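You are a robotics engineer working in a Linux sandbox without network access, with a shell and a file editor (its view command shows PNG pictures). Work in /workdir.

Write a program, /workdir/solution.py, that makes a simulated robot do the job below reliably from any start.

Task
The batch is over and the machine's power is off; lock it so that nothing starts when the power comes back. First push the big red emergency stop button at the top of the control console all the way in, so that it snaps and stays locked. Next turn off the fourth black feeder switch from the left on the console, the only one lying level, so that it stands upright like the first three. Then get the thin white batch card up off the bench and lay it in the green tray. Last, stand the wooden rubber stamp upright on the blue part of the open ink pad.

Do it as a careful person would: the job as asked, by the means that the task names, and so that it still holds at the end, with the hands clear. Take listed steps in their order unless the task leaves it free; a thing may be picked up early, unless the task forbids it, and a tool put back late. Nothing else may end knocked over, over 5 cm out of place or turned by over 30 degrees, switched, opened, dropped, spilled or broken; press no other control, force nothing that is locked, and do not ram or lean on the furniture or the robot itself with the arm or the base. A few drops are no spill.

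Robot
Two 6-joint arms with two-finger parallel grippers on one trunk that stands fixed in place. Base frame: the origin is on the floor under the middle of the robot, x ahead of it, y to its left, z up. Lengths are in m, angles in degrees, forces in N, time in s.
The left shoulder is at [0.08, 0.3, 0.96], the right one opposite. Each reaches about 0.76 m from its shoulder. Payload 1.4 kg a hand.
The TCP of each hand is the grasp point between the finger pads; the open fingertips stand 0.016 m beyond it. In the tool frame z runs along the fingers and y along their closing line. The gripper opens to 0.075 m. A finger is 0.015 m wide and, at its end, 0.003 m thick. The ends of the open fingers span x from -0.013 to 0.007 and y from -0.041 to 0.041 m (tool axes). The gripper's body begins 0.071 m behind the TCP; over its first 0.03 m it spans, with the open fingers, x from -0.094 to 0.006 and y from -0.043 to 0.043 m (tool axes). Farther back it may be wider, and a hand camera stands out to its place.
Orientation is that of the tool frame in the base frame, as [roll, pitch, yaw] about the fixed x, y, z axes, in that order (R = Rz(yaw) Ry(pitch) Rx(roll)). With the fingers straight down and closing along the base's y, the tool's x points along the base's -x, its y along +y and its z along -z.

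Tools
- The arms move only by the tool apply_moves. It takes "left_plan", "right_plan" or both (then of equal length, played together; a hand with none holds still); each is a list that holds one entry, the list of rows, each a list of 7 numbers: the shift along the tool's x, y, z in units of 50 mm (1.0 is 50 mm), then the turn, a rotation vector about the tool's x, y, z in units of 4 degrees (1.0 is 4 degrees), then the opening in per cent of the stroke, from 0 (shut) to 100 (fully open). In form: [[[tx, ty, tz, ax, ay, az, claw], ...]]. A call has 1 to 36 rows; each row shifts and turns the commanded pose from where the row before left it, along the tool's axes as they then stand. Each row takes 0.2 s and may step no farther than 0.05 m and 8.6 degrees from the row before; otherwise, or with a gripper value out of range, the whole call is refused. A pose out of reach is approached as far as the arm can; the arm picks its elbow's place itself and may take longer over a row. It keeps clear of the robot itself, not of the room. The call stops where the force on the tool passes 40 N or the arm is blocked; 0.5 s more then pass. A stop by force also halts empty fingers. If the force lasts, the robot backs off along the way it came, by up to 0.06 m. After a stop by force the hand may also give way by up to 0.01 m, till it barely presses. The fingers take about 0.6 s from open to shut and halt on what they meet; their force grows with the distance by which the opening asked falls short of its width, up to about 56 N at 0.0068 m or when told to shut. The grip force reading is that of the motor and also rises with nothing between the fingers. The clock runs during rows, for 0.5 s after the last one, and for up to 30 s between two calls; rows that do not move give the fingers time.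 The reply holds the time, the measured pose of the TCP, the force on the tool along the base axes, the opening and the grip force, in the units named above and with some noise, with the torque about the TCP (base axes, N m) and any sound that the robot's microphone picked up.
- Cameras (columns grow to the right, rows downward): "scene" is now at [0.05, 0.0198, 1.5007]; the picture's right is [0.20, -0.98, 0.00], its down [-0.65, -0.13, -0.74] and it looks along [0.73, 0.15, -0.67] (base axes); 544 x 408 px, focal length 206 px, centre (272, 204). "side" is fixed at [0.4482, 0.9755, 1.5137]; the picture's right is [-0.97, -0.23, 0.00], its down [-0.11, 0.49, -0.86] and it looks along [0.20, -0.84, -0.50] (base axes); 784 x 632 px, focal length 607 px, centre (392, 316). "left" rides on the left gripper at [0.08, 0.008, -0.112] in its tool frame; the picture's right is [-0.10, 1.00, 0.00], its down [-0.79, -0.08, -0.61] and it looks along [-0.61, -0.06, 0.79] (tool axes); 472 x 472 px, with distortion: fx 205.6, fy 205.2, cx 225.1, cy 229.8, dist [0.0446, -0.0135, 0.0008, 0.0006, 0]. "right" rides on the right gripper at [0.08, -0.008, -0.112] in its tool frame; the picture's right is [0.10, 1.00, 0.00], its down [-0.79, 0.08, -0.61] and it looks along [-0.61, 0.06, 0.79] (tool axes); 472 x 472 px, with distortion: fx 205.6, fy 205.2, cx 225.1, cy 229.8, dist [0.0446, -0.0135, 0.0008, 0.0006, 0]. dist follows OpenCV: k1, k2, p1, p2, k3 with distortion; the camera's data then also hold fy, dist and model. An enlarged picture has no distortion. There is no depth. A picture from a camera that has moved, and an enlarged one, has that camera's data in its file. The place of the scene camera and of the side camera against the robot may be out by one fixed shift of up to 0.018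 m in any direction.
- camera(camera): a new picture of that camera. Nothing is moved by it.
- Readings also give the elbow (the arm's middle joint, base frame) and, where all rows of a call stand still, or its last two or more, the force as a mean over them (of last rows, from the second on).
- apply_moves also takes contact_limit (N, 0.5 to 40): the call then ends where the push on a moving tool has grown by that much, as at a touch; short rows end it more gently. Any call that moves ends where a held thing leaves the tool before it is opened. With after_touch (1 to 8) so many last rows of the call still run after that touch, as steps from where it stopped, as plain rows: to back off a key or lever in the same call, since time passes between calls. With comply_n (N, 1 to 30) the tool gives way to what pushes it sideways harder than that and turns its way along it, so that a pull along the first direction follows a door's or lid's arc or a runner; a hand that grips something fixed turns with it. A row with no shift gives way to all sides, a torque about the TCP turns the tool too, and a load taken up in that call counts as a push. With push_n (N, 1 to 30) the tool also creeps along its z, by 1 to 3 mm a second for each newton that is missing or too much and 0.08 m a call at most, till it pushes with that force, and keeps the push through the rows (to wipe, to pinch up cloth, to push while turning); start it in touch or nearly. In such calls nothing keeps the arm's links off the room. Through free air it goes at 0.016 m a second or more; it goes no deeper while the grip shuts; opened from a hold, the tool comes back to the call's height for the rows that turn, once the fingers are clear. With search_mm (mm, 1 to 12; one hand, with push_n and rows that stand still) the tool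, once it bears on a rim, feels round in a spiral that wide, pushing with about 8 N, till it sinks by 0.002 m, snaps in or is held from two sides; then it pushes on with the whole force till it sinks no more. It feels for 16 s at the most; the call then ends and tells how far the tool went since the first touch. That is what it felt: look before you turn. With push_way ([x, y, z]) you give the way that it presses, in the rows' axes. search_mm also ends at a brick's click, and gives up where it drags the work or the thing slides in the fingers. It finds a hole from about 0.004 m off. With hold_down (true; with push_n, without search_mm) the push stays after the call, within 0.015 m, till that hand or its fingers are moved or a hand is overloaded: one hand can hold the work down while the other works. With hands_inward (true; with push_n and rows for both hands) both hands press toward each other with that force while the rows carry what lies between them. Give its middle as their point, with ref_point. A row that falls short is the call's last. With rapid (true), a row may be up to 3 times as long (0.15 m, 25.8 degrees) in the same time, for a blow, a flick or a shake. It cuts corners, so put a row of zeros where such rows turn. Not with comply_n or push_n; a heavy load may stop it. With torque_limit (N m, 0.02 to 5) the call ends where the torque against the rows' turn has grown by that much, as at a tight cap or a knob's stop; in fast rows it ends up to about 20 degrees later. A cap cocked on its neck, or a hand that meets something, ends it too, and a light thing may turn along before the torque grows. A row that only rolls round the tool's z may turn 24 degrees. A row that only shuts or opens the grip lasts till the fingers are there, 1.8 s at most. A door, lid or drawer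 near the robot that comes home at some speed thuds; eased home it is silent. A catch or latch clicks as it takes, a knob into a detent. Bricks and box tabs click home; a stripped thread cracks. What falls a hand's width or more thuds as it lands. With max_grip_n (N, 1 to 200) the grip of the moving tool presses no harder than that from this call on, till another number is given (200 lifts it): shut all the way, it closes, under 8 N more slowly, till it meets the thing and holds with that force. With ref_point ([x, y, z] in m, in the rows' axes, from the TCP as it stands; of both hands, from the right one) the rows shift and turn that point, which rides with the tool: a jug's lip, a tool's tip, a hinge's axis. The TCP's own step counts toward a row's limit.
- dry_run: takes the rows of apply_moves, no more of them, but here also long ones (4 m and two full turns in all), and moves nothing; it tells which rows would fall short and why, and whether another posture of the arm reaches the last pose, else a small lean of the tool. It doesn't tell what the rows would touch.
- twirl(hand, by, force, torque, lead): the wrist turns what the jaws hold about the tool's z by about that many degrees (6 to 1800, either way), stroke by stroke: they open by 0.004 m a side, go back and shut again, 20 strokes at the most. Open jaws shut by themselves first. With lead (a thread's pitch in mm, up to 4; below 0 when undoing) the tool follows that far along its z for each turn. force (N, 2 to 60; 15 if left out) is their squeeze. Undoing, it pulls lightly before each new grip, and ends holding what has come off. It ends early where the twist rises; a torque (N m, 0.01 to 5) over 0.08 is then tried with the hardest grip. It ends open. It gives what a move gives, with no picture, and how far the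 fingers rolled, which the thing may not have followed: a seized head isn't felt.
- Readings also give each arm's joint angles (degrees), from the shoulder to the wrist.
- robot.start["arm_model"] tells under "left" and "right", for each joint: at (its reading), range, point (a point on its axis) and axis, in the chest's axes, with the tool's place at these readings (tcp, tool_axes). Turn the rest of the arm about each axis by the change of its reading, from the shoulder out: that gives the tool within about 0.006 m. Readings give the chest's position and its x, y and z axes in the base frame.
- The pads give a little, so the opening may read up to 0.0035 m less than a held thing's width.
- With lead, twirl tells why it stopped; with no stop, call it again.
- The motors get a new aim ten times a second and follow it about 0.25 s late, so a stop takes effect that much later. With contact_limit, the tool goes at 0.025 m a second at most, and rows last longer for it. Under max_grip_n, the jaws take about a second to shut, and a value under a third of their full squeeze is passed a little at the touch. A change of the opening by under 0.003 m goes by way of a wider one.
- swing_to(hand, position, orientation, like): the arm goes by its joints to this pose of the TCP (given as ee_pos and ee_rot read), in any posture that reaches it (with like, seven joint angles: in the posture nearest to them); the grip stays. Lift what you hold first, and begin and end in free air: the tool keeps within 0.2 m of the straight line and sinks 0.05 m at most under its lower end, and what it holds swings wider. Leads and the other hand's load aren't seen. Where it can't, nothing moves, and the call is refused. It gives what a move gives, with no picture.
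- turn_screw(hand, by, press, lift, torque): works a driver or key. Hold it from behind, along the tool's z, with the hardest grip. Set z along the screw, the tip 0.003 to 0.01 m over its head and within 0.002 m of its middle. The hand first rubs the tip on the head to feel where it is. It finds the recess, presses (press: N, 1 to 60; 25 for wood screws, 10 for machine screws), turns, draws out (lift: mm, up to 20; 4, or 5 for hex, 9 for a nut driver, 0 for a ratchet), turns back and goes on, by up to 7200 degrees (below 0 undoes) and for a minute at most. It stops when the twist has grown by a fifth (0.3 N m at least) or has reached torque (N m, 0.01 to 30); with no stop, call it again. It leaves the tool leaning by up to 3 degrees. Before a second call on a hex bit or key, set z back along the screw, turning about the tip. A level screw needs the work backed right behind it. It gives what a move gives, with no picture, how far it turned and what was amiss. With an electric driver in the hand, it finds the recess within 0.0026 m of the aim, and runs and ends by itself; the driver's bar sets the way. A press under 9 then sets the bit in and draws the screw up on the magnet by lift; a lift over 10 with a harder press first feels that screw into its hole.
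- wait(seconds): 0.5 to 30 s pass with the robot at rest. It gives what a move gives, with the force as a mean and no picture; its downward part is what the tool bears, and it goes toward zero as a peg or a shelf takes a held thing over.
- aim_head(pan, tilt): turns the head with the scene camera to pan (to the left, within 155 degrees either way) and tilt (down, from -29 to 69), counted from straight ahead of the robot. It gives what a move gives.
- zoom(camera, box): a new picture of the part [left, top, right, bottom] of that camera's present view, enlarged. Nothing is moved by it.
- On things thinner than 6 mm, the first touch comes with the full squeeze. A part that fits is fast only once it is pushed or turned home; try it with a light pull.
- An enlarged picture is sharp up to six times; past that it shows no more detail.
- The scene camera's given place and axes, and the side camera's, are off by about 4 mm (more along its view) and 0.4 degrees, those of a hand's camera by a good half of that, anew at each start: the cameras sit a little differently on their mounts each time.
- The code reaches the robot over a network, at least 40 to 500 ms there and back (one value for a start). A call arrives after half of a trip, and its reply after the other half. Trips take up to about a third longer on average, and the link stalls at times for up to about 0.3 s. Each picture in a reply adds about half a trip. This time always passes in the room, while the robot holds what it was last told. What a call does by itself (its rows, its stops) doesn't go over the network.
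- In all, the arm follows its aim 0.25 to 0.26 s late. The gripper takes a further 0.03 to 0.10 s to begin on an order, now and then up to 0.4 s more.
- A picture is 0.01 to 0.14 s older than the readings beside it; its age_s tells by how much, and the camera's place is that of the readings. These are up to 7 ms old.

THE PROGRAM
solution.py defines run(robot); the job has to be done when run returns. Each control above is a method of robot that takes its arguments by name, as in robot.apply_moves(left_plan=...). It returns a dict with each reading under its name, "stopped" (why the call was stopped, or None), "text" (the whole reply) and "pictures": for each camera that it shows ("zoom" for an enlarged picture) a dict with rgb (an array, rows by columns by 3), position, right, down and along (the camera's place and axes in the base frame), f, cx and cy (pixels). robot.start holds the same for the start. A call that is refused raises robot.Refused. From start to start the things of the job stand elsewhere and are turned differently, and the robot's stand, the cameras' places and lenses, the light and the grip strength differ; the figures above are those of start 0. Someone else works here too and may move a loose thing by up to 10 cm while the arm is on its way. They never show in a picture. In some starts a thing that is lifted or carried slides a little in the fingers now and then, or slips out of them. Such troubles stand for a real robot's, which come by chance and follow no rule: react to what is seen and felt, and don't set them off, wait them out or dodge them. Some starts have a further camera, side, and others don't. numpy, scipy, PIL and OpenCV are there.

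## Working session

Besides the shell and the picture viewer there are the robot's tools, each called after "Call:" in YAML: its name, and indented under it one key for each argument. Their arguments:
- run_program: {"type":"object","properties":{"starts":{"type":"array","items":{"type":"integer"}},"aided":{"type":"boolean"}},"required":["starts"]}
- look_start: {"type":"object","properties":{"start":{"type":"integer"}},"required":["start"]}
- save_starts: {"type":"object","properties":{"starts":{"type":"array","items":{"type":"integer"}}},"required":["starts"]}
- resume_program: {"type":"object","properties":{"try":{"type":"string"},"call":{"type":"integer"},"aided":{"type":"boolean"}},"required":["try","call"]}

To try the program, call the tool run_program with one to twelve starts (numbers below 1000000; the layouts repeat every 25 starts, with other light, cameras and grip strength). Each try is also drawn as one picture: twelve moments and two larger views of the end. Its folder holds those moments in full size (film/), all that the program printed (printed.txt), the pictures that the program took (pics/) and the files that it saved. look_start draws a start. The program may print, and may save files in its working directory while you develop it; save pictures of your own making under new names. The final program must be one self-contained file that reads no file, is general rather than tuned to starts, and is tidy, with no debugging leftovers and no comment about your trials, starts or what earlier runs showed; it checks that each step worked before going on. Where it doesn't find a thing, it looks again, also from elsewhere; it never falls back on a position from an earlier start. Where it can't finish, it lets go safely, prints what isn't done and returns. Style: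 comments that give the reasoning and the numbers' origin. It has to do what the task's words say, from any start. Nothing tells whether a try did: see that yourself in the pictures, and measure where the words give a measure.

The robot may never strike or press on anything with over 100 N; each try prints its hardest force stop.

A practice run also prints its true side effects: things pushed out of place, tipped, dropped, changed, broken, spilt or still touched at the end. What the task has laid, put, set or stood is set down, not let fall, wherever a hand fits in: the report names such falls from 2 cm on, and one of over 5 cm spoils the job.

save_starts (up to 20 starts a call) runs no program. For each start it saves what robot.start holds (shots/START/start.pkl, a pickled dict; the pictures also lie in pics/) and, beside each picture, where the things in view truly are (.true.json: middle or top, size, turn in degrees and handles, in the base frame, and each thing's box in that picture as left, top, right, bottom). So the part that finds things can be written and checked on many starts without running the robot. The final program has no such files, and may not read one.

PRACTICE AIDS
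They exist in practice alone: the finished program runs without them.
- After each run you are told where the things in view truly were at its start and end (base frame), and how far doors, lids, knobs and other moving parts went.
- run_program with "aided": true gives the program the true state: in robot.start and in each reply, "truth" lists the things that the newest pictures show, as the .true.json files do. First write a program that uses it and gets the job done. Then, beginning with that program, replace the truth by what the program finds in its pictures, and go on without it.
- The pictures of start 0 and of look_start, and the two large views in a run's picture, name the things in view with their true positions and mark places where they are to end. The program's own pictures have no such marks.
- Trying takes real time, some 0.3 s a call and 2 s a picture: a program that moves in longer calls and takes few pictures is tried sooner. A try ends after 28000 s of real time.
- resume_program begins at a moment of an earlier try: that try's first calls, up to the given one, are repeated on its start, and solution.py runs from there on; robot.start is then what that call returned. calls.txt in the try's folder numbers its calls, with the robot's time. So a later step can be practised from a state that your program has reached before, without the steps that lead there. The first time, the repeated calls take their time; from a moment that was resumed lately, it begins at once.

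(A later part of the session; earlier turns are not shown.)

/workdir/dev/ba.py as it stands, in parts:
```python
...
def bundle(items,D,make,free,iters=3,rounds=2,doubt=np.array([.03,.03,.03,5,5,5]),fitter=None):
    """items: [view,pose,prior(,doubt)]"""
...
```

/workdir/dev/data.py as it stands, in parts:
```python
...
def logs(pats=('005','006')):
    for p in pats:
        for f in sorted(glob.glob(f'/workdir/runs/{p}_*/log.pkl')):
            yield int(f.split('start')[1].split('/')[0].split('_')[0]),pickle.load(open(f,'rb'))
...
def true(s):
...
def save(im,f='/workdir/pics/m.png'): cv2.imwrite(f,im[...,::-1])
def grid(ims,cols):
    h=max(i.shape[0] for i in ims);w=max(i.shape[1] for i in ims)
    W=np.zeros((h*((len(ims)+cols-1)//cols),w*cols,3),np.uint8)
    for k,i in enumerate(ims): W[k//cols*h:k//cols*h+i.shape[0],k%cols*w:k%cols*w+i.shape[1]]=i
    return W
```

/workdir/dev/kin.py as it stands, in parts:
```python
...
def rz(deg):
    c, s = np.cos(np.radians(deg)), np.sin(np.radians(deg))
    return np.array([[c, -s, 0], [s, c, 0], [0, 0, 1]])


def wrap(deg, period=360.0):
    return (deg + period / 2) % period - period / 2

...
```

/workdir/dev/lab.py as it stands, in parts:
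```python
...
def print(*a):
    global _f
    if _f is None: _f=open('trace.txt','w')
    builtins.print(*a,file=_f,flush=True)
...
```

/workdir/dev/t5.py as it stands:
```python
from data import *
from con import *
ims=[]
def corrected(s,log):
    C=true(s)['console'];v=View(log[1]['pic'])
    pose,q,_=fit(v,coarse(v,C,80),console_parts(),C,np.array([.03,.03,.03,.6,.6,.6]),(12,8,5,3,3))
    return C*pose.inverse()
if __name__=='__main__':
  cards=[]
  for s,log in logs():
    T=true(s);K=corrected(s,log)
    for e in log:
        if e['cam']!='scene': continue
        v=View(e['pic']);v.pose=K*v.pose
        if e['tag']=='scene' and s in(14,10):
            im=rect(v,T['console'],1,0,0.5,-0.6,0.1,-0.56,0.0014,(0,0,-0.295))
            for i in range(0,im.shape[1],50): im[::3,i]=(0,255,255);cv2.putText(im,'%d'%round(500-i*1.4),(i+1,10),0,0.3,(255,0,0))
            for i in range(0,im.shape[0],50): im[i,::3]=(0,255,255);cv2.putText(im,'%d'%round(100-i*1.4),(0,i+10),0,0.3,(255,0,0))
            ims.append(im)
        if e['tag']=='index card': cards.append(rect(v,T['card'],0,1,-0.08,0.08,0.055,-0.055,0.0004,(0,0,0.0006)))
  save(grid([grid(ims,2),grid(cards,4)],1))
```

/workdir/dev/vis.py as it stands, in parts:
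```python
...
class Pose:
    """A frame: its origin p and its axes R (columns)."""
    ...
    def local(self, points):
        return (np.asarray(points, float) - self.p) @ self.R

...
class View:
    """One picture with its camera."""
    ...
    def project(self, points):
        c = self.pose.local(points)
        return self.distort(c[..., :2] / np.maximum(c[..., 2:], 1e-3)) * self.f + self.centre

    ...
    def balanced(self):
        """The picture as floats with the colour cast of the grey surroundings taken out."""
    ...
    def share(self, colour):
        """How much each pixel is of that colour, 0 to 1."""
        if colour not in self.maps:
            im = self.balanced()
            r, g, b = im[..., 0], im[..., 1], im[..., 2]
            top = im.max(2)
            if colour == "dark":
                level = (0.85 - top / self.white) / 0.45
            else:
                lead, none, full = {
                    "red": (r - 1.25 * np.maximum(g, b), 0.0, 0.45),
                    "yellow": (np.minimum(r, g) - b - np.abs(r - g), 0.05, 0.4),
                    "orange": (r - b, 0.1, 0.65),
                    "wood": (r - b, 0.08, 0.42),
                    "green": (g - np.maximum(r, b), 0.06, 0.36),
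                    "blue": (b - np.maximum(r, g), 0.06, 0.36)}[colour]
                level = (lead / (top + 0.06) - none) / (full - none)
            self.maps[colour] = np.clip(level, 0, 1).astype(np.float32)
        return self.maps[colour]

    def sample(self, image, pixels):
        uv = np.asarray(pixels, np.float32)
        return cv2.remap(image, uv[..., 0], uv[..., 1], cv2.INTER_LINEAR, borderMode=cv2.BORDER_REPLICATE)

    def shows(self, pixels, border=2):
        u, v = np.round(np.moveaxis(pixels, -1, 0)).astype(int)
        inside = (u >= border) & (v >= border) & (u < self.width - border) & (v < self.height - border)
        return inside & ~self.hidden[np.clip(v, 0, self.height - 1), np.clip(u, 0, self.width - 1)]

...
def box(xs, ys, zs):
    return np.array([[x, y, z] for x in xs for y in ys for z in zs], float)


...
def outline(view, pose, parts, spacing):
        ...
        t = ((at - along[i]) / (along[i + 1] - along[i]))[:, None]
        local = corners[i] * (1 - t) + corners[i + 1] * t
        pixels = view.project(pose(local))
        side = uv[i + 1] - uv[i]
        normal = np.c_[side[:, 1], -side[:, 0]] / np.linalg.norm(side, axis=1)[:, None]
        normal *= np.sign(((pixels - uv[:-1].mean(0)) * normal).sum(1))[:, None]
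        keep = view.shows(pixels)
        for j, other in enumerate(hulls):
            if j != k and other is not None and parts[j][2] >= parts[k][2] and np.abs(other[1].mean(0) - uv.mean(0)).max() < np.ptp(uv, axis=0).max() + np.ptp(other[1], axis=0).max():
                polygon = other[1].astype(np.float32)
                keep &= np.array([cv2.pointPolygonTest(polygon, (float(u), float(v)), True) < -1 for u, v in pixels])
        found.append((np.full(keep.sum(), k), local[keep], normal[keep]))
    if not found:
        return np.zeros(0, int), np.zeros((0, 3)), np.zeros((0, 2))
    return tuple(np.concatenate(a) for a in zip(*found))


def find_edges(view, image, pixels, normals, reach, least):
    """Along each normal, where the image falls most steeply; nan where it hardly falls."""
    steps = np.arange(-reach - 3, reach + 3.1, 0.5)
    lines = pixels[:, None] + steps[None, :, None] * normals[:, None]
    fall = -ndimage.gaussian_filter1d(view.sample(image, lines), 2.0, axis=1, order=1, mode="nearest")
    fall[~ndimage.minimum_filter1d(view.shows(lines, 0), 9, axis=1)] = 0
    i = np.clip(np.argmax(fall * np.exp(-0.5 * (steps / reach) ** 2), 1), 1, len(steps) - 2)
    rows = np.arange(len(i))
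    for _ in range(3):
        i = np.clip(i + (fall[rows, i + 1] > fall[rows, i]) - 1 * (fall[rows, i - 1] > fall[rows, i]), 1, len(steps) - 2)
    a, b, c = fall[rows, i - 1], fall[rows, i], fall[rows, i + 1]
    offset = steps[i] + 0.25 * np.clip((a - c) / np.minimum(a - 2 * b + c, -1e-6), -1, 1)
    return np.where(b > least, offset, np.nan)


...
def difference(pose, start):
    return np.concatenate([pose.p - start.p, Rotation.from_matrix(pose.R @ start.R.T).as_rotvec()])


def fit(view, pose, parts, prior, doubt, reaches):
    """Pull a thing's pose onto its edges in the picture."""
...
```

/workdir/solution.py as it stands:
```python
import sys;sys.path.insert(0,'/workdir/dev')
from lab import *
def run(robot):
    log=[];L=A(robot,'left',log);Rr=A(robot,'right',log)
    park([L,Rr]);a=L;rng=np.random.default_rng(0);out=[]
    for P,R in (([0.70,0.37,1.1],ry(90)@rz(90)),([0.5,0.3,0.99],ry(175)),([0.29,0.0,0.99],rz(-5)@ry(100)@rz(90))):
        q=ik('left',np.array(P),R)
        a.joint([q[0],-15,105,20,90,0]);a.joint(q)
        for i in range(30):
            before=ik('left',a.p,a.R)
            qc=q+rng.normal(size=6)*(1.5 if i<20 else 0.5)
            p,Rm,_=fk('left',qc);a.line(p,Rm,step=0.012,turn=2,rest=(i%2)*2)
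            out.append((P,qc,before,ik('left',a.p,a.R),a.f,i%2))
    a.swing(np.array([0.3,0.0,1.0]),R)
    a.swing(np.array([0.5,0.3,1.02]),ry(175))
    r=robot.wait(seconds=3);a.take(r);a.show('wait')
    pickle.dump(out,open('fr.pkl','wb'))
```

Call:
run_program:
  starts: [7]

```text
start 7: the program crashed; ended at 63 s after 36 calls; force stops 0; side effects: none; picture: runs/007_start7/film.png
truly, at the start (base frame, m): emergency stop middle [0.788, 0.27, 1.175], slid to 0.0 (shut 0.0, open 0.008); end cap feeder switch middle [0.807, 0.367, 1.015], turned to 90.0 degrees (shut 0.0, open 90.0); index card middle [0.465, 0.292, 0.88], turned 114.0 degrees; passed tray middle [0.613, 0.024, 0.9], turned 161.0 degrees; rubber stamp middle [0.62, 0.299, 0.919], turned 117.0 degrees; ink pad top [0.374, 0.483, 0.894], turned -168.0 degrees; ink pad middle [0.381, 0.448, 0.888], turned -168.0 degrees; tools drawer middle [0.581, 0.27, 0.766], slid to 0.0 (shut 0.0, open 0.4); keys drawer middle [0.581, 0.27, 0.651], slid to 0.0 (shut 0.0, open 0.4); kitchen scale middle [0.7, -0.41, 0.889], turned -90.0 degrees
truly, at the end (base frame, m): emergency stop middle [0.788, 0.27, 1.175], slid to 0.0 (shut 0.0, open 0.008); end cap feeder switch middle [0.807, 0.367, 1.015], turned to 90.0 degrees (shut 0.0, open 90.0); index card middle [0.465, 0.292, 0.88], turned 114.0 degrees; passed tray middle [0.613, 0.024, 0.9], turned 161.0 degrees; rubber stamp middle [0.62, 0.299, 0.919], turned 117.0 degrees; ink pad top [0.374, 0.483, 0.894], turned -168.0 degrees; index button middle [0.812, 0.367, 1.085], slid to -0.0 (shut 0.0, open 0.004); slides button middle [0.812, 0.301, 1.085], slid to -0.0 (shut 0.0, open 0.004); stop button middle [0.812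, 0.433, 1.085], slid to -0.0 (shut 0.0, open 0.004); valve body feeder switch middle [0.807, 0.433, 1.015], turned to 0.0 degrees (shut 0.0, open 90.0); feed rate knob middle [0.808, 0.27, 1.015], turned to 0.0 degrees (shut -120.0, open 120.0); clear button middle [0.812, 0.235, 1.085], slid to -0.0 (shut 0.0, open 0.004); start button middle [0.812, 0.499, 1.085], slid to -0.0 (shut 0.0, open 0.004); main housing feeder switch middle [0.807, 0.499, 1.015], turned to 0.0 degrees (shut 0.0, open 90.0); pressure regulator middle [0.808, 0.31, 0.932], turned to 120.0 degrees (shut -120.0, open 120.0); air shut-off valve middle [0.808, 0.43, 0.932], turned to 90.0 degrees (shut 0.0, open 90.0)
truly, parts that move: emergency stop slides from 0 (shut) to 8 (open) mm: 0 at the start, 0 to 0 on the way, 0 at the end; end cap feeder switch turns from 0 (shut) to 90 (open) degrees: 90 at the start, 90 to 90 on the way, 90 at the end; tools drawer slides from 0 (shut) to 400 (open) mm: 0 at the start, 0 to 0 on the way, 0 at the end; keys drawer slides from 0 (shut) to 400 (open) mm: 0 at the start, 0 to 0 on the way, 0 at the end; slides button slides from 0 (shut) to 4 (open) mm: -0 at the start, -0 to -0 on the way, -0 at the end; index button slides from 0 (shut) to 4 (open) mm: -0 at the start, -0 to -0 on the way, -0 at the end; clear button slides from 0 (shut) to 4 (open) mm: -0 at the start, -0 to -0 on the way, -0 at the end; stop button slides from 0 (shut) to 4 (open) mm: -0 at the start, -0 to -0 on the way, -0 at the end
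Traceback (most recent call last):
  File "solution.py", line 8, in run
    a.joint([q[0],-15,105,20,90,0]);a.joint(q)
             ~^^^
TypeError: 'NoneType' object is not subscriptable
```

```bash
cd /workdir; R=$(ls -d runs/* | tail -1); tail -3 $R/trace.txt; python3 - <<E
import pickle,numpy as np
np.set_printoptions(precision=2,suppress=True,linewidth=170)
o=pickle.load(open('$R/fr.pkl','rb'))
for k in range(3):
    d=o[k*30:k*30+30];qc=np.array([x[1] for x in d]);b=np.array([x[2] for x in d]);a=np.array([x[3] for x in d])
    e=qc-a;m=a-b
    for j in range(6):
        up=e[m[:,j]>0.15,j];dn=e[m[:,j]<-0.15,j];st=e[abs(m[:,j])<=0.15,j]
        f=lambda x:'%2d %5.2f+-%.2f'%(len(x),x.mean(),x.std()) if len(x) else '-'
        print(k,j,'up',f(up),'down',f(dn),'stuck',len(st),st.min().round(2) if len(st) else '',st.max().round(2) if len(st) else '')
E
```

```text
line t 60.8 p [0.699  0.373  1.0985] d [1.  0.  4.2] [ 0.  -0.6 -0.1] F [ 3.5 -0.8 -0.1] w 0.075 0.1 []
line t 61.7 p [0.6999 0.3653 1.0977] d [-1.   3.2  7.4] [ 0.5 -0.8  0.1] F [-1.1  1.3  0.9] w 0.075 0.0 []
line t 63.1 p [0.7009 0.3647 1.1004] d [-1.   0.9 -4.5] [0.1 0.4 0.6] F [-2.4 -0.5 -1.9] w 0.075 0.0 []Traceback (most recent call last):
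  File "<stdin>", line 3, in <module>
FileNotFoundError: [Errno 2] No such file or directory: 'runs/007_start7/fr.pkl'
```

```bash
cd /workdir; sed -i 's/(\[0.5,0.3,0.99\],ry(175))/([0.5,0.3,0.99],ry(155))/; s/\[0.5,0.3,1.02\]),ry(175)/[0.5,0.3,1.02]),ry(150)/' solution.py
```

```text
(no output)
```

Call:
run_program:
  starts: [7]
  aided: true

```text
start 7: the program ran to its end; ended at 167 s after 103 calls; force stops 0; side effects: none; picture: runs/008_start7/film.png
truly, at the start (base frame, m): emergency stop middle [0.788, 0.27, 1.175], slid to 0.0 (shut 0.0, open 0.008); end cap feeder switch middle [0.807, 0.367, 1.015], turned to 90.0 degrees (shut 0.0, open 90.0); index card middle [0.465, 0.292, 0.88], turned 114.0 degrees; passed tray middle [0.613, 0.024, 0.9], turned 161.0 degrees; rubber stamp middle [0.62, 0.299, 0.919], turned 117.0 degrees; ink pad top [0.374, 0.483, 0.894], turned -168.0 degrees; ink pad middle [0.381, 0.448, 0.888], turned -168.0 degrees; tools drawer middle [0.581, 0.27, 0.766], slid to 0.0 (shut 0.0, open 0.4); keys drawer middle [0.581, 0.27, 0.651], slid to 0.0 (shut 0.0, open 0.4); kitchen scale middle [0.7, -0.41, 0.889], turned -90.0 degrees
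truly, at the end (base frame, m): emergency stop middle [0.788, 0.27, 1.175], slid to 0.0 (shut 0.0, open 0.008); end cap feeder switch middle [0.807, 0.367, 1.015], turned to 90.0 degrees (shut 0.0, open 90.0); index card middle [0.465, 0.292, 0.88], turned 114.0 degrees; passed tray middle [0.613, 0.024, 0.9], turned 161.0 degrees; rubber stamp middle [0.62, 0.299, 0.919], turned 117.0 degrees; ink pad top [0.374, 0.483, 0.894], turned -168.0 degrees; ink pad middle [0.381, 0.448, 0.888], turned -168.0 degrees; tools drawer middle [0.581, 0.27, 0.766], slid to 0.0 (shut 0.0, open 0.4); feed rate knob middle [0.808, 0.27, 1.015], turned to 0.0 degrees (shut -120.0, open 120.0); slides button middle [0.812, 0.301, 1.085], slid to -0.0 (shut 0.0, open 0.004); pressure regulator middle [0.808, 0.31, 0.932], turned to 120.0 degrees (shut -120.0, open 120.0); index button middle [0.812, 0.367, 1.085], slid to -0.0 (shut 0.0, open 0.004); clear button middle [0.812, 0.235, 1.085], slid to -0.0 (shut 0.0, open 0.004); left press button middle [0.762, 0.116, 0.945], slid to -0.0 (shut 0.0, open 0.004); valve body feeder switch middle [0.807, 0.433, 1.015], turned to 0.0 degrees (shut 0.0, open 90.0); air shut-off valve middle [0.808, 0.43, 0.932], turned to 90.0 degrees (shut 0.0, open 90.0)
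truly, parts that move: emergency stop slides from 0 (shut) to 8 (open) mm: 0 at the start, 0 to 0 on the way, 0 at the end; end cap feeder switch turns from 0 (shut) to 90 (open) degrees: 90 at the start, 90 to 90 on the way, 90 at the end; tools drawer slides from 0 (shut) to 400 (open) mm: 0 at the start, 0 to 0 on the way, 0 at the end; keys drawer slides from 0 (shut) to 400 (open) mm: 0 at the start, 0 to 0 on the way, 0 at the end; slides button slides from 0 (shut) to 4 (open) mm: -0 at the start, -0 to -0 on the way, -0 at the end; index button slides from 0 (shut) to 4 (open) mm: -0 at the start, -0 to -0 on the way, -0 at the end; clear button slides from 0 (shut) to 4 (open) mm: -0 at the start, -0 to -0 on the way, -0 at the end; stop button slides from 0 (shut) to 4 (open) mm: -0 at the start, -0 to -0 on the way, -0 at the end
```

```bash
cd /workdir; R=$(ls -d runs/* | tail -1); tail -3 $R/trace.txt; python3 - <<E
import pickle,numpy as np
np.set_printoptions(precision=2,suppress=True,linewidth=170)
o=pickle.load(open('$R/fr.pkl','rb'))
for k in range(3):
    d=o[k*30:k*30+30];qc=np.array([x[1] for x in d]);b=np.array([x[2] for x in d]);a=np.array([x[3] for x in d])
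    e=qc-a;m=a-b
    for j in range(6):
        up=e[m[:,j]>0.15,j];dn=e[m[:,j]<-0.15,j];st=e[abs(m[:,j])<=0.15,j]
        f=lambda x:'%2d %5.2f+-%.2f'%(len(x),x.mean(),x.std()) if len(x) else '-'
        print(k,j,'up',f(up),'down',f(dn),'stuck',len(st),st.min().round(2) if len(st) else '',st.max().round(2) if len(st) else '')
E
```

```text
swing t 161.6 p [0.2987 0.0008 0.9956] d [-1.3  0.8 -4.4] [ 1.2  0.2 -0.1] F [-1.   2.4 -0.6] w 0.075 0.0 []
swing t 163.4 p [0.4997 0.3    1.0199] d [-0.3  0.  -0.1] [ 0.3 -0.4 -0.2] F [-7.7 -0.8 -4.5] w 0.075 0.0 []
wait t 167.0 p [0.4998 0.3011 1.0198] d [-0.2  1.1 -0.2] [ 0.4 -0.4 -0. ] F [-3.   0.3 -2.3] w 0.075 0.1 []
0 0 up 14  0.28+-0.10 down 13 -0.11+-0.12 stuck 3 0.01 0.27
0 1 up  6  0.59+-0.09 down  7 -0.96+-0.15 stuck 17 -1.04 0.71
0 2 up  7  0.52+-0.15 down 11 -0.46+-0.18 stuck 12 -0.29 0.51
0 3 up 13  0.25+-0.16 down 12 -0.56+-0.35 stuck 5 -0.64 0.32
0 4 up 10  0.28+-0.22 down 14 -0.20+-0.18 stuck 6 -0.16 0.66
0 5 up 11  0.30+-0.17 down 10 -0.30+-0.12 stuck 9 -0.47 0.35
1 0 up 10  0.32+-0.10 down 14 -0.14+-0.07 stuck 6 -0.16 0.24
1 1 up  8  0.38+-0.23 down 11 -0.88+-0.22 stuck 11 -0.95 0.09
1 2 up 10  0.62+-0.26 down 13  0.09+-0.32 stuck 7 -0.31 0.56
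1 3 up 11 -0.03+-0.22 down 13 -0.61+-0.29 stuck 6 -0.72 0.02
1 4 up 13  0.39+-0.16 down 11 -0.32+-0.21 stuck 6 -0.26 0.23
1 5 up 11  0.30+-0.09 down 12 -0.27+-0.18 stuck 7 -0.05 0.28
2 0 up 12  0.33+-0.10 down 14 -0.12+-0.08 stuck 4 0.23 0.41
2 1 up  8  0.92+-0.13 down  9 -0.16+-0.10 stuck 13 -0.31 0.86
2 2 up 13  0.20+-0.14 down 12 -0.45+-0.26 stuck 5 -0.61 0.26
2 3 up 15 -0.37+-0.51 down 12 -0.15+-0.41 stuck 3 -0.96 0.06
2 4 up 13  0.67+-0.18 down 11 -0.20+-0.16 stuck 6 0.0 0.73
2 5 up 13  0.23+-0.26 down 13  0.00+-0.29 stuck 4 -0.53 0.58
```

```bash
cd /workdir; cat > dev/t6.py <<'E'
from t5 import *
ims=[]
for s,log in logs():
    if s not in (14,10): continue
    T=true(s);K=corrected(s,log)
    for e in log:
        if e['cam']!='scene' or e['tag'] not in ('rubber stamp','passed tray','ink pad'): continue
        v=View(e['pic']);v.pose=K*v.pose
        k={'rubber stamp':'stamp','passed tray':'tray','ink pad':'pad'}[e['tag']]
        u=v.project(T[k]([0,0.03 if k=='pad' else 0,0.03])).astype(int);r=80 if k=='stamp' else 170
        im=cv2.getRectSubPix(v.rgb,(2*r,2*r),(float(u[0]),float(u[1])))
        ims.append(cv2.resize(im,(400,400),interpolation=cv2.INTER_CUBIC))
save(grid(ims,3))
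E
python3 dev/t6.py
```

```text
(no output)
```

View /workdir/pics/m.png

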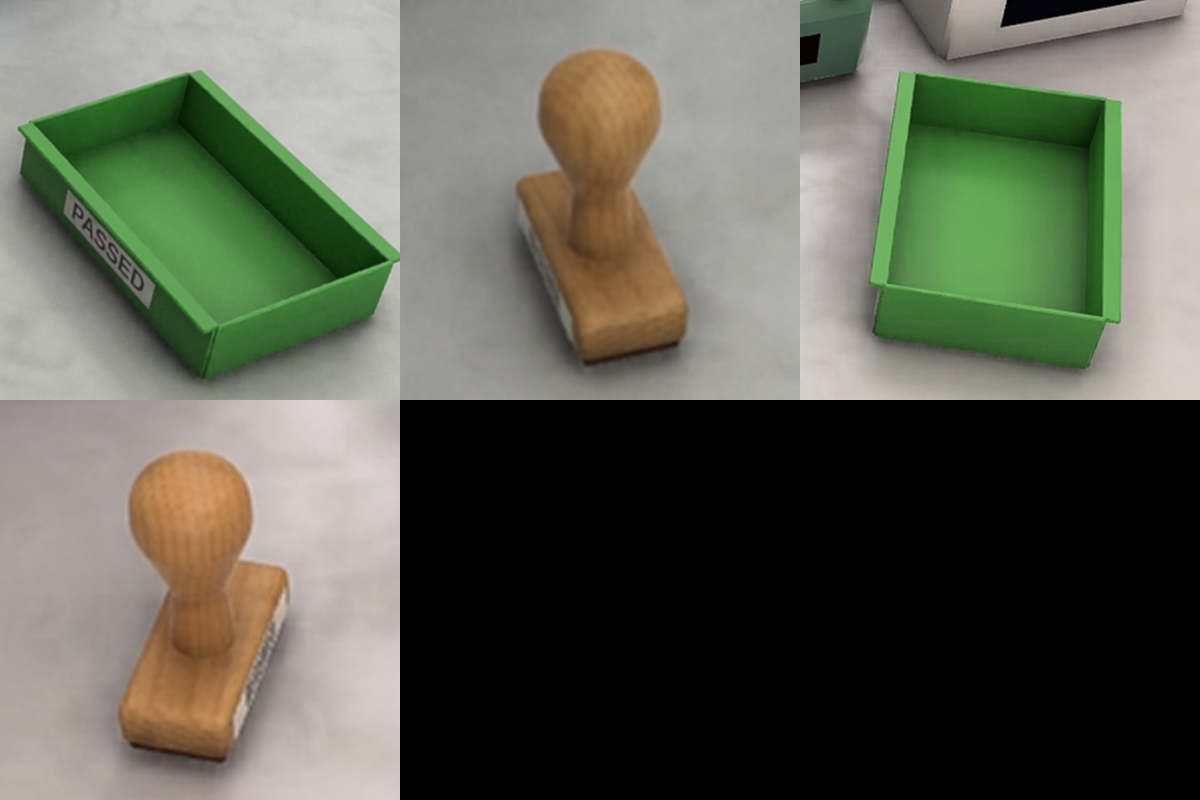

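```bash
cd /workdir; python3 - <<'E'
s=open('dev/vis.py').read()
s=s.replace('''            if colour == "dark":
                level = (0.85 - top / self.white) / 0.45
            else:
''','''            if colour == "pale":
                level = 4 * np.log(im.mean(2) + 0.05)
            elif colour == "ink":
                level = -2 * im.mean(2) / self.white
            elif colour == "dark":
                level = np.clip((0.85 - top / self.white) / 0.45, 0, 1)
            else:
''')
s=s.replace('''                level = (lead / (top + 0.06) - none) / (full - none)
            self.maps[colour] = np.clip(level, 0, 1).astype(np.float32)''','''                level = np.clip((lead / (top + 0.06) - none) / (full - none), 0, 1)
            self.maps[colour] = level.astype(np.float32)''')
s=s.replace('''    i = np.clip(np.argmax(fall * np.exp(-0.5 * (steps / reach) ** 2), 1), 1, len(steps) - 2)
    rows = np.arange(len(i))
    for _ in range(3):
        i = np.clip(i + (fall[rows, i + 1] > fall[rows, i]) - 1 * (fall[rows, i - 1] > fall[rows, i]), 1, len(steps) - 2)
    a, b, c = fall[rows, i - 1], fall[rows, i], fall[rows, i + 1]
    offset = steps[i] + 0.25 * np.clip((a - c) / np.minimum(a - 2 * b + c, -1e-6), -1, 1)
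    return np.where(b > least, offset, np.nan)''','''    inner = fall[:, 1:-1]
    peak = (inner > least) & (inner >= fall[:, :-2]) & (inner > fall[:, 2:])
    i = 1 + np.argmax(peak * np.tanh(inner / 0.12) * np.exp(-0.5 * (steps[1:-1] / reach) ** 2), 1)
    a, b, c = (fall[np.arange(len(i)), i + k] for k in (-1, 0, 1))
    offset = steps[i] + 0.25 * (a - c) / np.minimum(a - 2 * b + c, -1e-6)
    return np.where(peak.any(1), offset, np.nan)''')
s=s.replace("if j != k and other is not None and parts[j][2] >= parts[k][2] and","if j != k and other is not None and parts[j][2] >= parts[k][2] and parts[j][0] != 'ink' and")
open('dev/vis.py','w').write(s)
E
cat > dev/things.py <<'E'
from con import *
def ring(radius,z,n=20):
    a=np.linspace(0,2*np.pi,n,endpoint=False)
    return np.c_[radius*np.cos(a),radius*np.sin(a),np.full(n,z)]
DS=dict(a=.031,b=.016,z0=.004,z1=.02,c=.002,r=.0155,zc=.063,rz=.015,rn=.007,zn=.037,rf=.009)
def stamp_parts(D=DS):
    a,b,c=D['a'],D['b'],D['c']
    block=np.vstack([box((-a+c,a-c),(-b+c,b-c),(D['z0'],D['z1'])),box((-a,a),(-b+c,b-c),(D['z0']+c,D['z1']-c)),box((-a+c,a-c),(-b,b),(D['z0']+c,D['z1']-c))])
    knob=np.vstack([ring(D['r']*np.cos(t),D['zc']+D['rz']*np.sin(t)) for t in np.radians([-20,0,15,30,45,60,78])]+[ring(D['rn'],D['zn'])])
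    neck=np.vstack([ring(D['rn'],D['zn']),ring(D['rf'],D['z1'])])
    return [('wood',block,0),('wood',knob,0),('wood',neck,0)]
DT=dict(a=.0865,b=.057,lip=.063,h=.04,lt=.038)
def tray_parts(D=DT):
    return [('green',box((-D['a'],D['a']),(-D['b'],D['b']),(0,D['h'])),0),('green',box((-D['a'],D['a']),(-D['lip'],D['lip']),(D['lt'],D['h'])),0)]
DP=dict(a=.048,b=.029,h=.014)
def pad_parts(D=DP):
    return [('blue',box((-D['a'],D['a']),(-D['b'],D['b']),(D['h'],)),0)]
DC=dict(a=.0635,b=.038,x0=-.0445,x1=.0125,x2=.018,x3=.0445,y0=.0155,y1=.0275)
def card_parts(D=DC):
    return [('pale',box((-D['a'],D['a']),(-D['b'],D['b']),(.0006,)),0),('ink',box((D['x0'],D['x1']),(D['y0'],D['y1']),(.0006,)),1),('ink',box((D['x2'],D['x3']),(D['y0'],D['y1']),(.0006,)),1)]
MAKE=dict(stamp=(stamp_parts,DS),tray=(tray_parts,DT),pad=(pad_parts,DP),card=(card_parts,DC))
TAG={'rubber stamp':'stamp','passed tray':'tray','ink pad':'pad','index card':'card'}
E
cat > dev/t7.py <<'E'
from ba import *
from t5 import corrected
from things import *
items={k:[] for k in MAKE}
for s,log in logs():
    T=true(s);K=corrected(s,log)
    for e in log:
        if e['cam']=='scene' and e['tag'] in TAG:
            k=TAG[e['tag']];v=View(e['pic']);v.pose=K*v.pose
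            db=np.array([.003,.003,.0007,.2,.2,1])
            pose,q,_=fit(v,T[k],MAKE[k][0](),T[k],db,(8,5,3))
            items[k].append([v,pose,T[k],db])
ims=[]
for k,(mk,D) in MAKE.items():
    print(k,len(items[k]))
    D2=bundle(items[k],D,mk,list(D),rounds=2)
    for v,pose,C,db in items[k]:
        p,q,ag=fit(v,pose,mk(D2),C,db,(3,));d=difference(p,C);print('  ',round(q,2),(d[:3]*1000).round(1),np.degrees(d[3:]).round(1),ag.round(2))
E
python3 dev/t7.py
```

```text
stamp 7
rms 0.385 391
rms 0.414 546
{'a': 0.02862, 'b': 0.01263, 'z0': 0.00318, 'z1': 0.01582, 'c': 0.00103, 'r': 0.01371, 'zc': 0.06145, 'rz': 0.01352, 'rn': 0.0048, 'zn': 0.03663, 'rf': 0.00743, 'b_wood': 0.00305}
   0.0 [-0.  -0.5  0. ] [0. 0. 0.] [0. 0. 0.]
   0.02 [-0.4 -0.2  0. ] [ 0.  0. -0.] [0.03 0.    nan]
   0.17 [-0.2 -0.5  0. ] [0.  0.  0.1] [0.27 0.03  nan]
   0.55 [0.9 2.  0.1] [-0.  0.  0.] [0.64 0.39  nan]
   0.3 [0.9 1.5 0.1] [-0.   0.  -0.1] [0.44 0.1   nan]
   0.51 [-0.4 -0.7  0. ] [ 0.  -0.   0.1] [0.59 0.37  nan]
   0.08 [-0.9  1.  -0. ] [-0. -0. -0.] [0.12 0.   0.  ]
tray 7
rms 0.286 334
rms 0.319 380
{'a': 0.0843, 'b': 0.0545, 'lip': 0.06157, 'h': 0.0385, 'lt': 0.03832, 'b_green': 0.00195}
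   0.39 [-0.   0.6  0.1] [ 0.  -0.  -0.1] [0.8  0.14]
   0.4 [-0.3  0.3  0.1] [ 0.  -0.   0.1] [0.88 0.14]
   0.69 [-1.9 -0.3  0. ] [-0.  -0.  -0.1] [0.64 0.78]
   0.47 [-0.5  0.4  0.1] [-0.  -0.  -0.1] [0.92 0.21]
   0.62 [-0.4  0.8  0.1] [-0.  -0.  -0.1] [0.85 0.49]
   0.57 [ 0.  -0.2  0.1] [-0.1 -0.   0.4] [0.5  0.68]
   0.56 [-0.9  0.8  0.1] [-0. -0. -0.] [0.59 0.52]
pad 1
rms 0.202 39
rms 0.366 45
{'a': 0.0492, 'b': 0.03011, 'h': 0.01249, 'b_blue': 0.00157}
   0.5 [-0.9  0.2  0. ] [ 0.  -0.   0.1] [0.5]
card 7
rms 0.28 857
rms 0.341 913
{'a': 0.06268, 'b': 0.03715, 'x0': -0.04328, 'x1': 0.01075, 'x2': 0.01825, 'x3': 0.04329, 'y0': 0.01607, 'y1': 0.02663, 'b_ink': 0.00058, 'b_pale': 0.001}
   0.68 [ 0.8 -0.5  0.2] [ 0. -0.  0.] [0.69 0.69 0.65]
   0.82 [ 0.8 -0.3  0.2] [ 0.  -0.  -0.2] [0.96 0.71 0.62]
   0.88 [-0.2  1.4  0.2] [ 0.  -0.1  0.1] [1.   0.72 0.73]
   0.86 [ 0.7 -0.2  0.2] [ 0.  -0.   0.2] [0.95 0.72 0.81]
   0.86 [0.8 0.5 0.2] [-0.  -0.  -0.3] [0.99 0.73 0.72]
   0.77 [0.8 0.5 0.2] [-0.  -0.  -0.2] [0.84 0.69 0.7 ]
   0.87 [0.5 0.6 0.2] [-0.  -0.1 -0.2] [0.99 0.76 0.65]
```

```bash
cd /workdir; sed -i 's|level = np.clip((lead / (top + 0.06) - none) / (full - none), 0, 1)|level = np.clip((lead / (top + 0.06) - none) / (full - none), 0, 1.5)|' dev/vis.py
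cat >> dev/things.py <<'E'

SIZE=dict(stamp=0.07,tray=0.125,pad=0.07,card=0.085)
def flat_view(view, image, centre, half, step):
    """The image laid onto the level plane through centre; also which cells the picture shows."""
    ticks = np.arange(-half, half + step / 2, step)
    x, y = np.meshgrid(ticks, ticks)
    pixels = view.project(centre + np.stack([x, y, 0 * x], -1))
    return view.sample(image, pixels), view.shows(pixels)

def stencil(view, pose, bodies, centre, count, step):
    """The shadow that convex bodies throw on the level plane through centre, seen from the camera."""
    mask = np.zeros((count, count), np.uint8)
    for points in bodies:
        d = pose(points) - view.pose.p
        flat = view.pose.p + d * ((centre[2] - view.pose.p[2]) / np.minimum(d[:, 2:], -1e-3))
        cells = np.clip((flat - centre)[:, :2] / step + (count - 1) / 2, -1000, 1000)
        cv2.fillConvexPoly(mask, cv2.convexHull(np.round(cells * 16).astype(np.int32)), 255, cv2.LINE_AA, 4)
    return mask.astype(np.float32) / 255

def grown(mask, cells):
    return cv2.dilate(mask, cv2.getStructuringElement(cv2.MORPH_ELLIPSE, (2 * cells + 1,) * 2))

def print_map(light, step):
    paper = cv2.morphologyEx(light, cv2.MORPH_CLOSE, np.ones((int(0.018 / step) | 1,) * 2, np.uint8))
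    return np.clip((1 - light / (paper + 0.02)) / 0.3, 0, 1), paper

def search(view, kind, centre, radius, allowed=None):
    """Best match of the thing's shape within radius of centre: its pose and a score up to 1."""
    parts = MAKE[kind][0]()
    step = dict(card=0.002,stamp=0.002,pad=0.003,tray=0.004)[kind]
    arm = int((SIZE[kind] + (0.1 if kind=='stamp' else 0.04 if kind=='tray' else 0)) / step)
    half = (arm + int(radius / step)) * step
    if kind == "card":
        light, seen = flat_view(view, view.balanced().mean(2), centre, half, step)
        main, paper = print_map(light, step)
        level = np.log(paper + 0.02)
    else:
        main, seen = flat_view(view, np.minimum(view.share(parts[0][0]), 1), centre, half, step)
    seen = seen.astype(np.float32)
    main = main * seen
    def under(image, mask):
        return cv2.matchTemplate(image, mask, cv2.TM_CCORR) / max(mask.sum(), 1)
    best = (-1.0, None)
    for yaw in np.arange(0, 360 if kind == "card" else 180, 6 if kind=='card' else 10):
        pose = Pose(centre, rz(yaw))
        whole = stencil(view, pose, [p for _, p, _ in parts], centre, 2 * arm + 1, step)
        if kind == "card":
            words = stencil(view, pose, [p for c, p, _ in parts if c == "ink"], centre, 2 * arm + 1, step)
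            blank = whole - np.minimum(whole, grown(words, 1))
            rim, beyond = whole * grown(1 - whole, 3), grown(whole, 3) - whole
            score = 1.3 * under(main, words) - 2.5 * under(main, blank) + np.clip(2 * (under(level, rim) - under(level, beyond)), -0.1, 0.15)
        else:
            score = under(main, whole) - under(main, grown(whole, 3) - whole) + 0.3 * under(1 - seen, whole)
        cells = np.stack(np.meshgrid(*[np.arange(n) * step - half + arm * step for n in score.shape[::-1]]), -1)
        places = centre + np.concatenate([cells, 0 * cells[..., :1]], -1)
        if allowed is not None:
            score[~allowed(places)] = -1
        i = np.unravel_index(np.argmax(score), score.shape)
        if score[i] > best[0]:
            best = (float(score[i]), Pose(places[i], pose.R))
    return best
E
cat > dev/t8.py <<'E'
from data import *
from things import *
import time
# detection in the start pictures, whole work zone
for s in range(25):
    d=pickle.load(open(f'/workdir/shots/{s}/start.pkl','rb'));T=true(s);C=T['console'];v=View(d['pictures']['scene'])
    def allowed(P):
        l=C.local(P);return (l[...,0]<-0.04)&(l[...,0]>-0.49)&(l[...,1]<0.36)&(l[...,1]>-0.6)
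    o=[]
    for k in MAKE:
        t=time.time();sc,p=search(v,k,C([-0.26,-0.1,-0.295]),0.48,allowed)
        e=np.linalg.norm((p.p-T[k].p)[:2])*1000
        o.append('%s %.2f %4d %4d%s'%(k,sc,e,wrap(p.yaw-T[k].yaw,360 if k=='card' else 180),'*' if e>35 else ' '))
    print(s,' | '.join(o),'%.1f'%(time.time()-t))
E
python3 dev/t8.py
```

```text
0 stamp 0.63   18   -7  | tray 0.81   14    3  | pad 0.48    5   61  | card 0.92  495   71* 1.2
1 stamp 0.57   14   -1  | tray 0.85    5    5  | pad 0.58    9   -6  | card 0.74    5   -1  1.2
2 stamp 0.48   19  -28  | tray 0.14   48    2* | pad 0.75   19   -2  | card 0.81  551  -90* 1.2
3 stamp 0.58   21   -4  | tray 0.82   20   -5  | pad 0.75   23   -1  | card 0.86  620   79* 1.2
4 stamp 0.55   15   -2  | tray 0.82    4   -5  | pad 0.39   32  -62  | card 0.71  100  -89* 1.2
5 stamp 0.61   14  -12  | tray 0.08   16  -66  | pad 0.68   15   -3  | card 0.74   15    0  1.2
6 stamp 0.61    7    1  | tray 0.46   62   56* | pad 0.70    5    4  | card 0.68  591 -179* 1.2
7 stamp 0.59    2   -7  | tray 0.80    6   -1  | pad 0.62    8   -2  | card 0.76  240  156* 1.2
8 stamp 0.56    4   11  | tray 0.14  603  -44* | pad 0.73   14   -2  | card 0.75  270  -80* 1.2
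9 stamp 0.60   12    4  | tray 0.76   11   -3  | pad 0.35    7    7  | card 0.71  522  146* 1.2
10 stamp 0.47   13    9  | tray 0.81    5    2  | pad 0.68    6    4  | card 0.77  394  125* 1.2
11 stamp 0.66   15    3  | tray 0.85   26   -4  | pad 0.28   39   88* | card 0.79   14   -2  1.3
12 stamp 0.63   17    0  | tray 0.78   19   -4  | pad 0.05   44  -59* | card 0.82  297  133* 1.2
13 stamp 0.56   17    2  | tray 0.76    5   -1  | pad 0.69   17   -2  | card 0.91   12   -2  1.2
14 stamp 0.57   13   -1  | tray 0.85    4   -2  | pad 0.71   14    5  | card 0.93   58  153* 1.2
15 stamp 0.41   23    0  | tray 0.87    4   -2  | pad 0.67   18    0  | card 0.86    9   -2  1.3
16 stamp 0.49   10   10  | tray 0.83    3   -2  | pad 0.60   12    2  | card 0.79  421  174* 1.3
17 stamp 0.46   36  -56* | tray 0.68   31    4  | pad 0.63   10   -2  | card 0.76  223 -125* 1.2
18 stamp 0.66   11    6  | tray 0.82   17   -5  | pad 0.53   17    2  | card 0.88  143   97* 1.2
19 stamp 0.64   15    3  | tray 0.80   25   -3  | pad 0.52    9    9  | card 0.64  557   89* 1.2
20 stamp 0.65   12    2  | tray 0.88    7   -1  | pad 0.71   11   -2  | card 0.91   61 -130* 1.2
21 stamp 0.63   12    4  | tray 0.83   25   -2  | pad 0.01  760   40* | card 0.85  271  -73* 1.3
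22 stamp 0.57    9   -1  | tray 0.81   10    1  | pad 0.65    9   -2  | card 0.86  239  143* 1.2
23 stamp 0.73    4    1  | tray 0.87   16   -1  | pad 0.61    5    3  | card 0.82    5    0  1.2
24 stamp 0.69   14    9  | tray 0.83   19   -4  | pad 0.03  702   68* | card 0.95  294   50* 1.2
```

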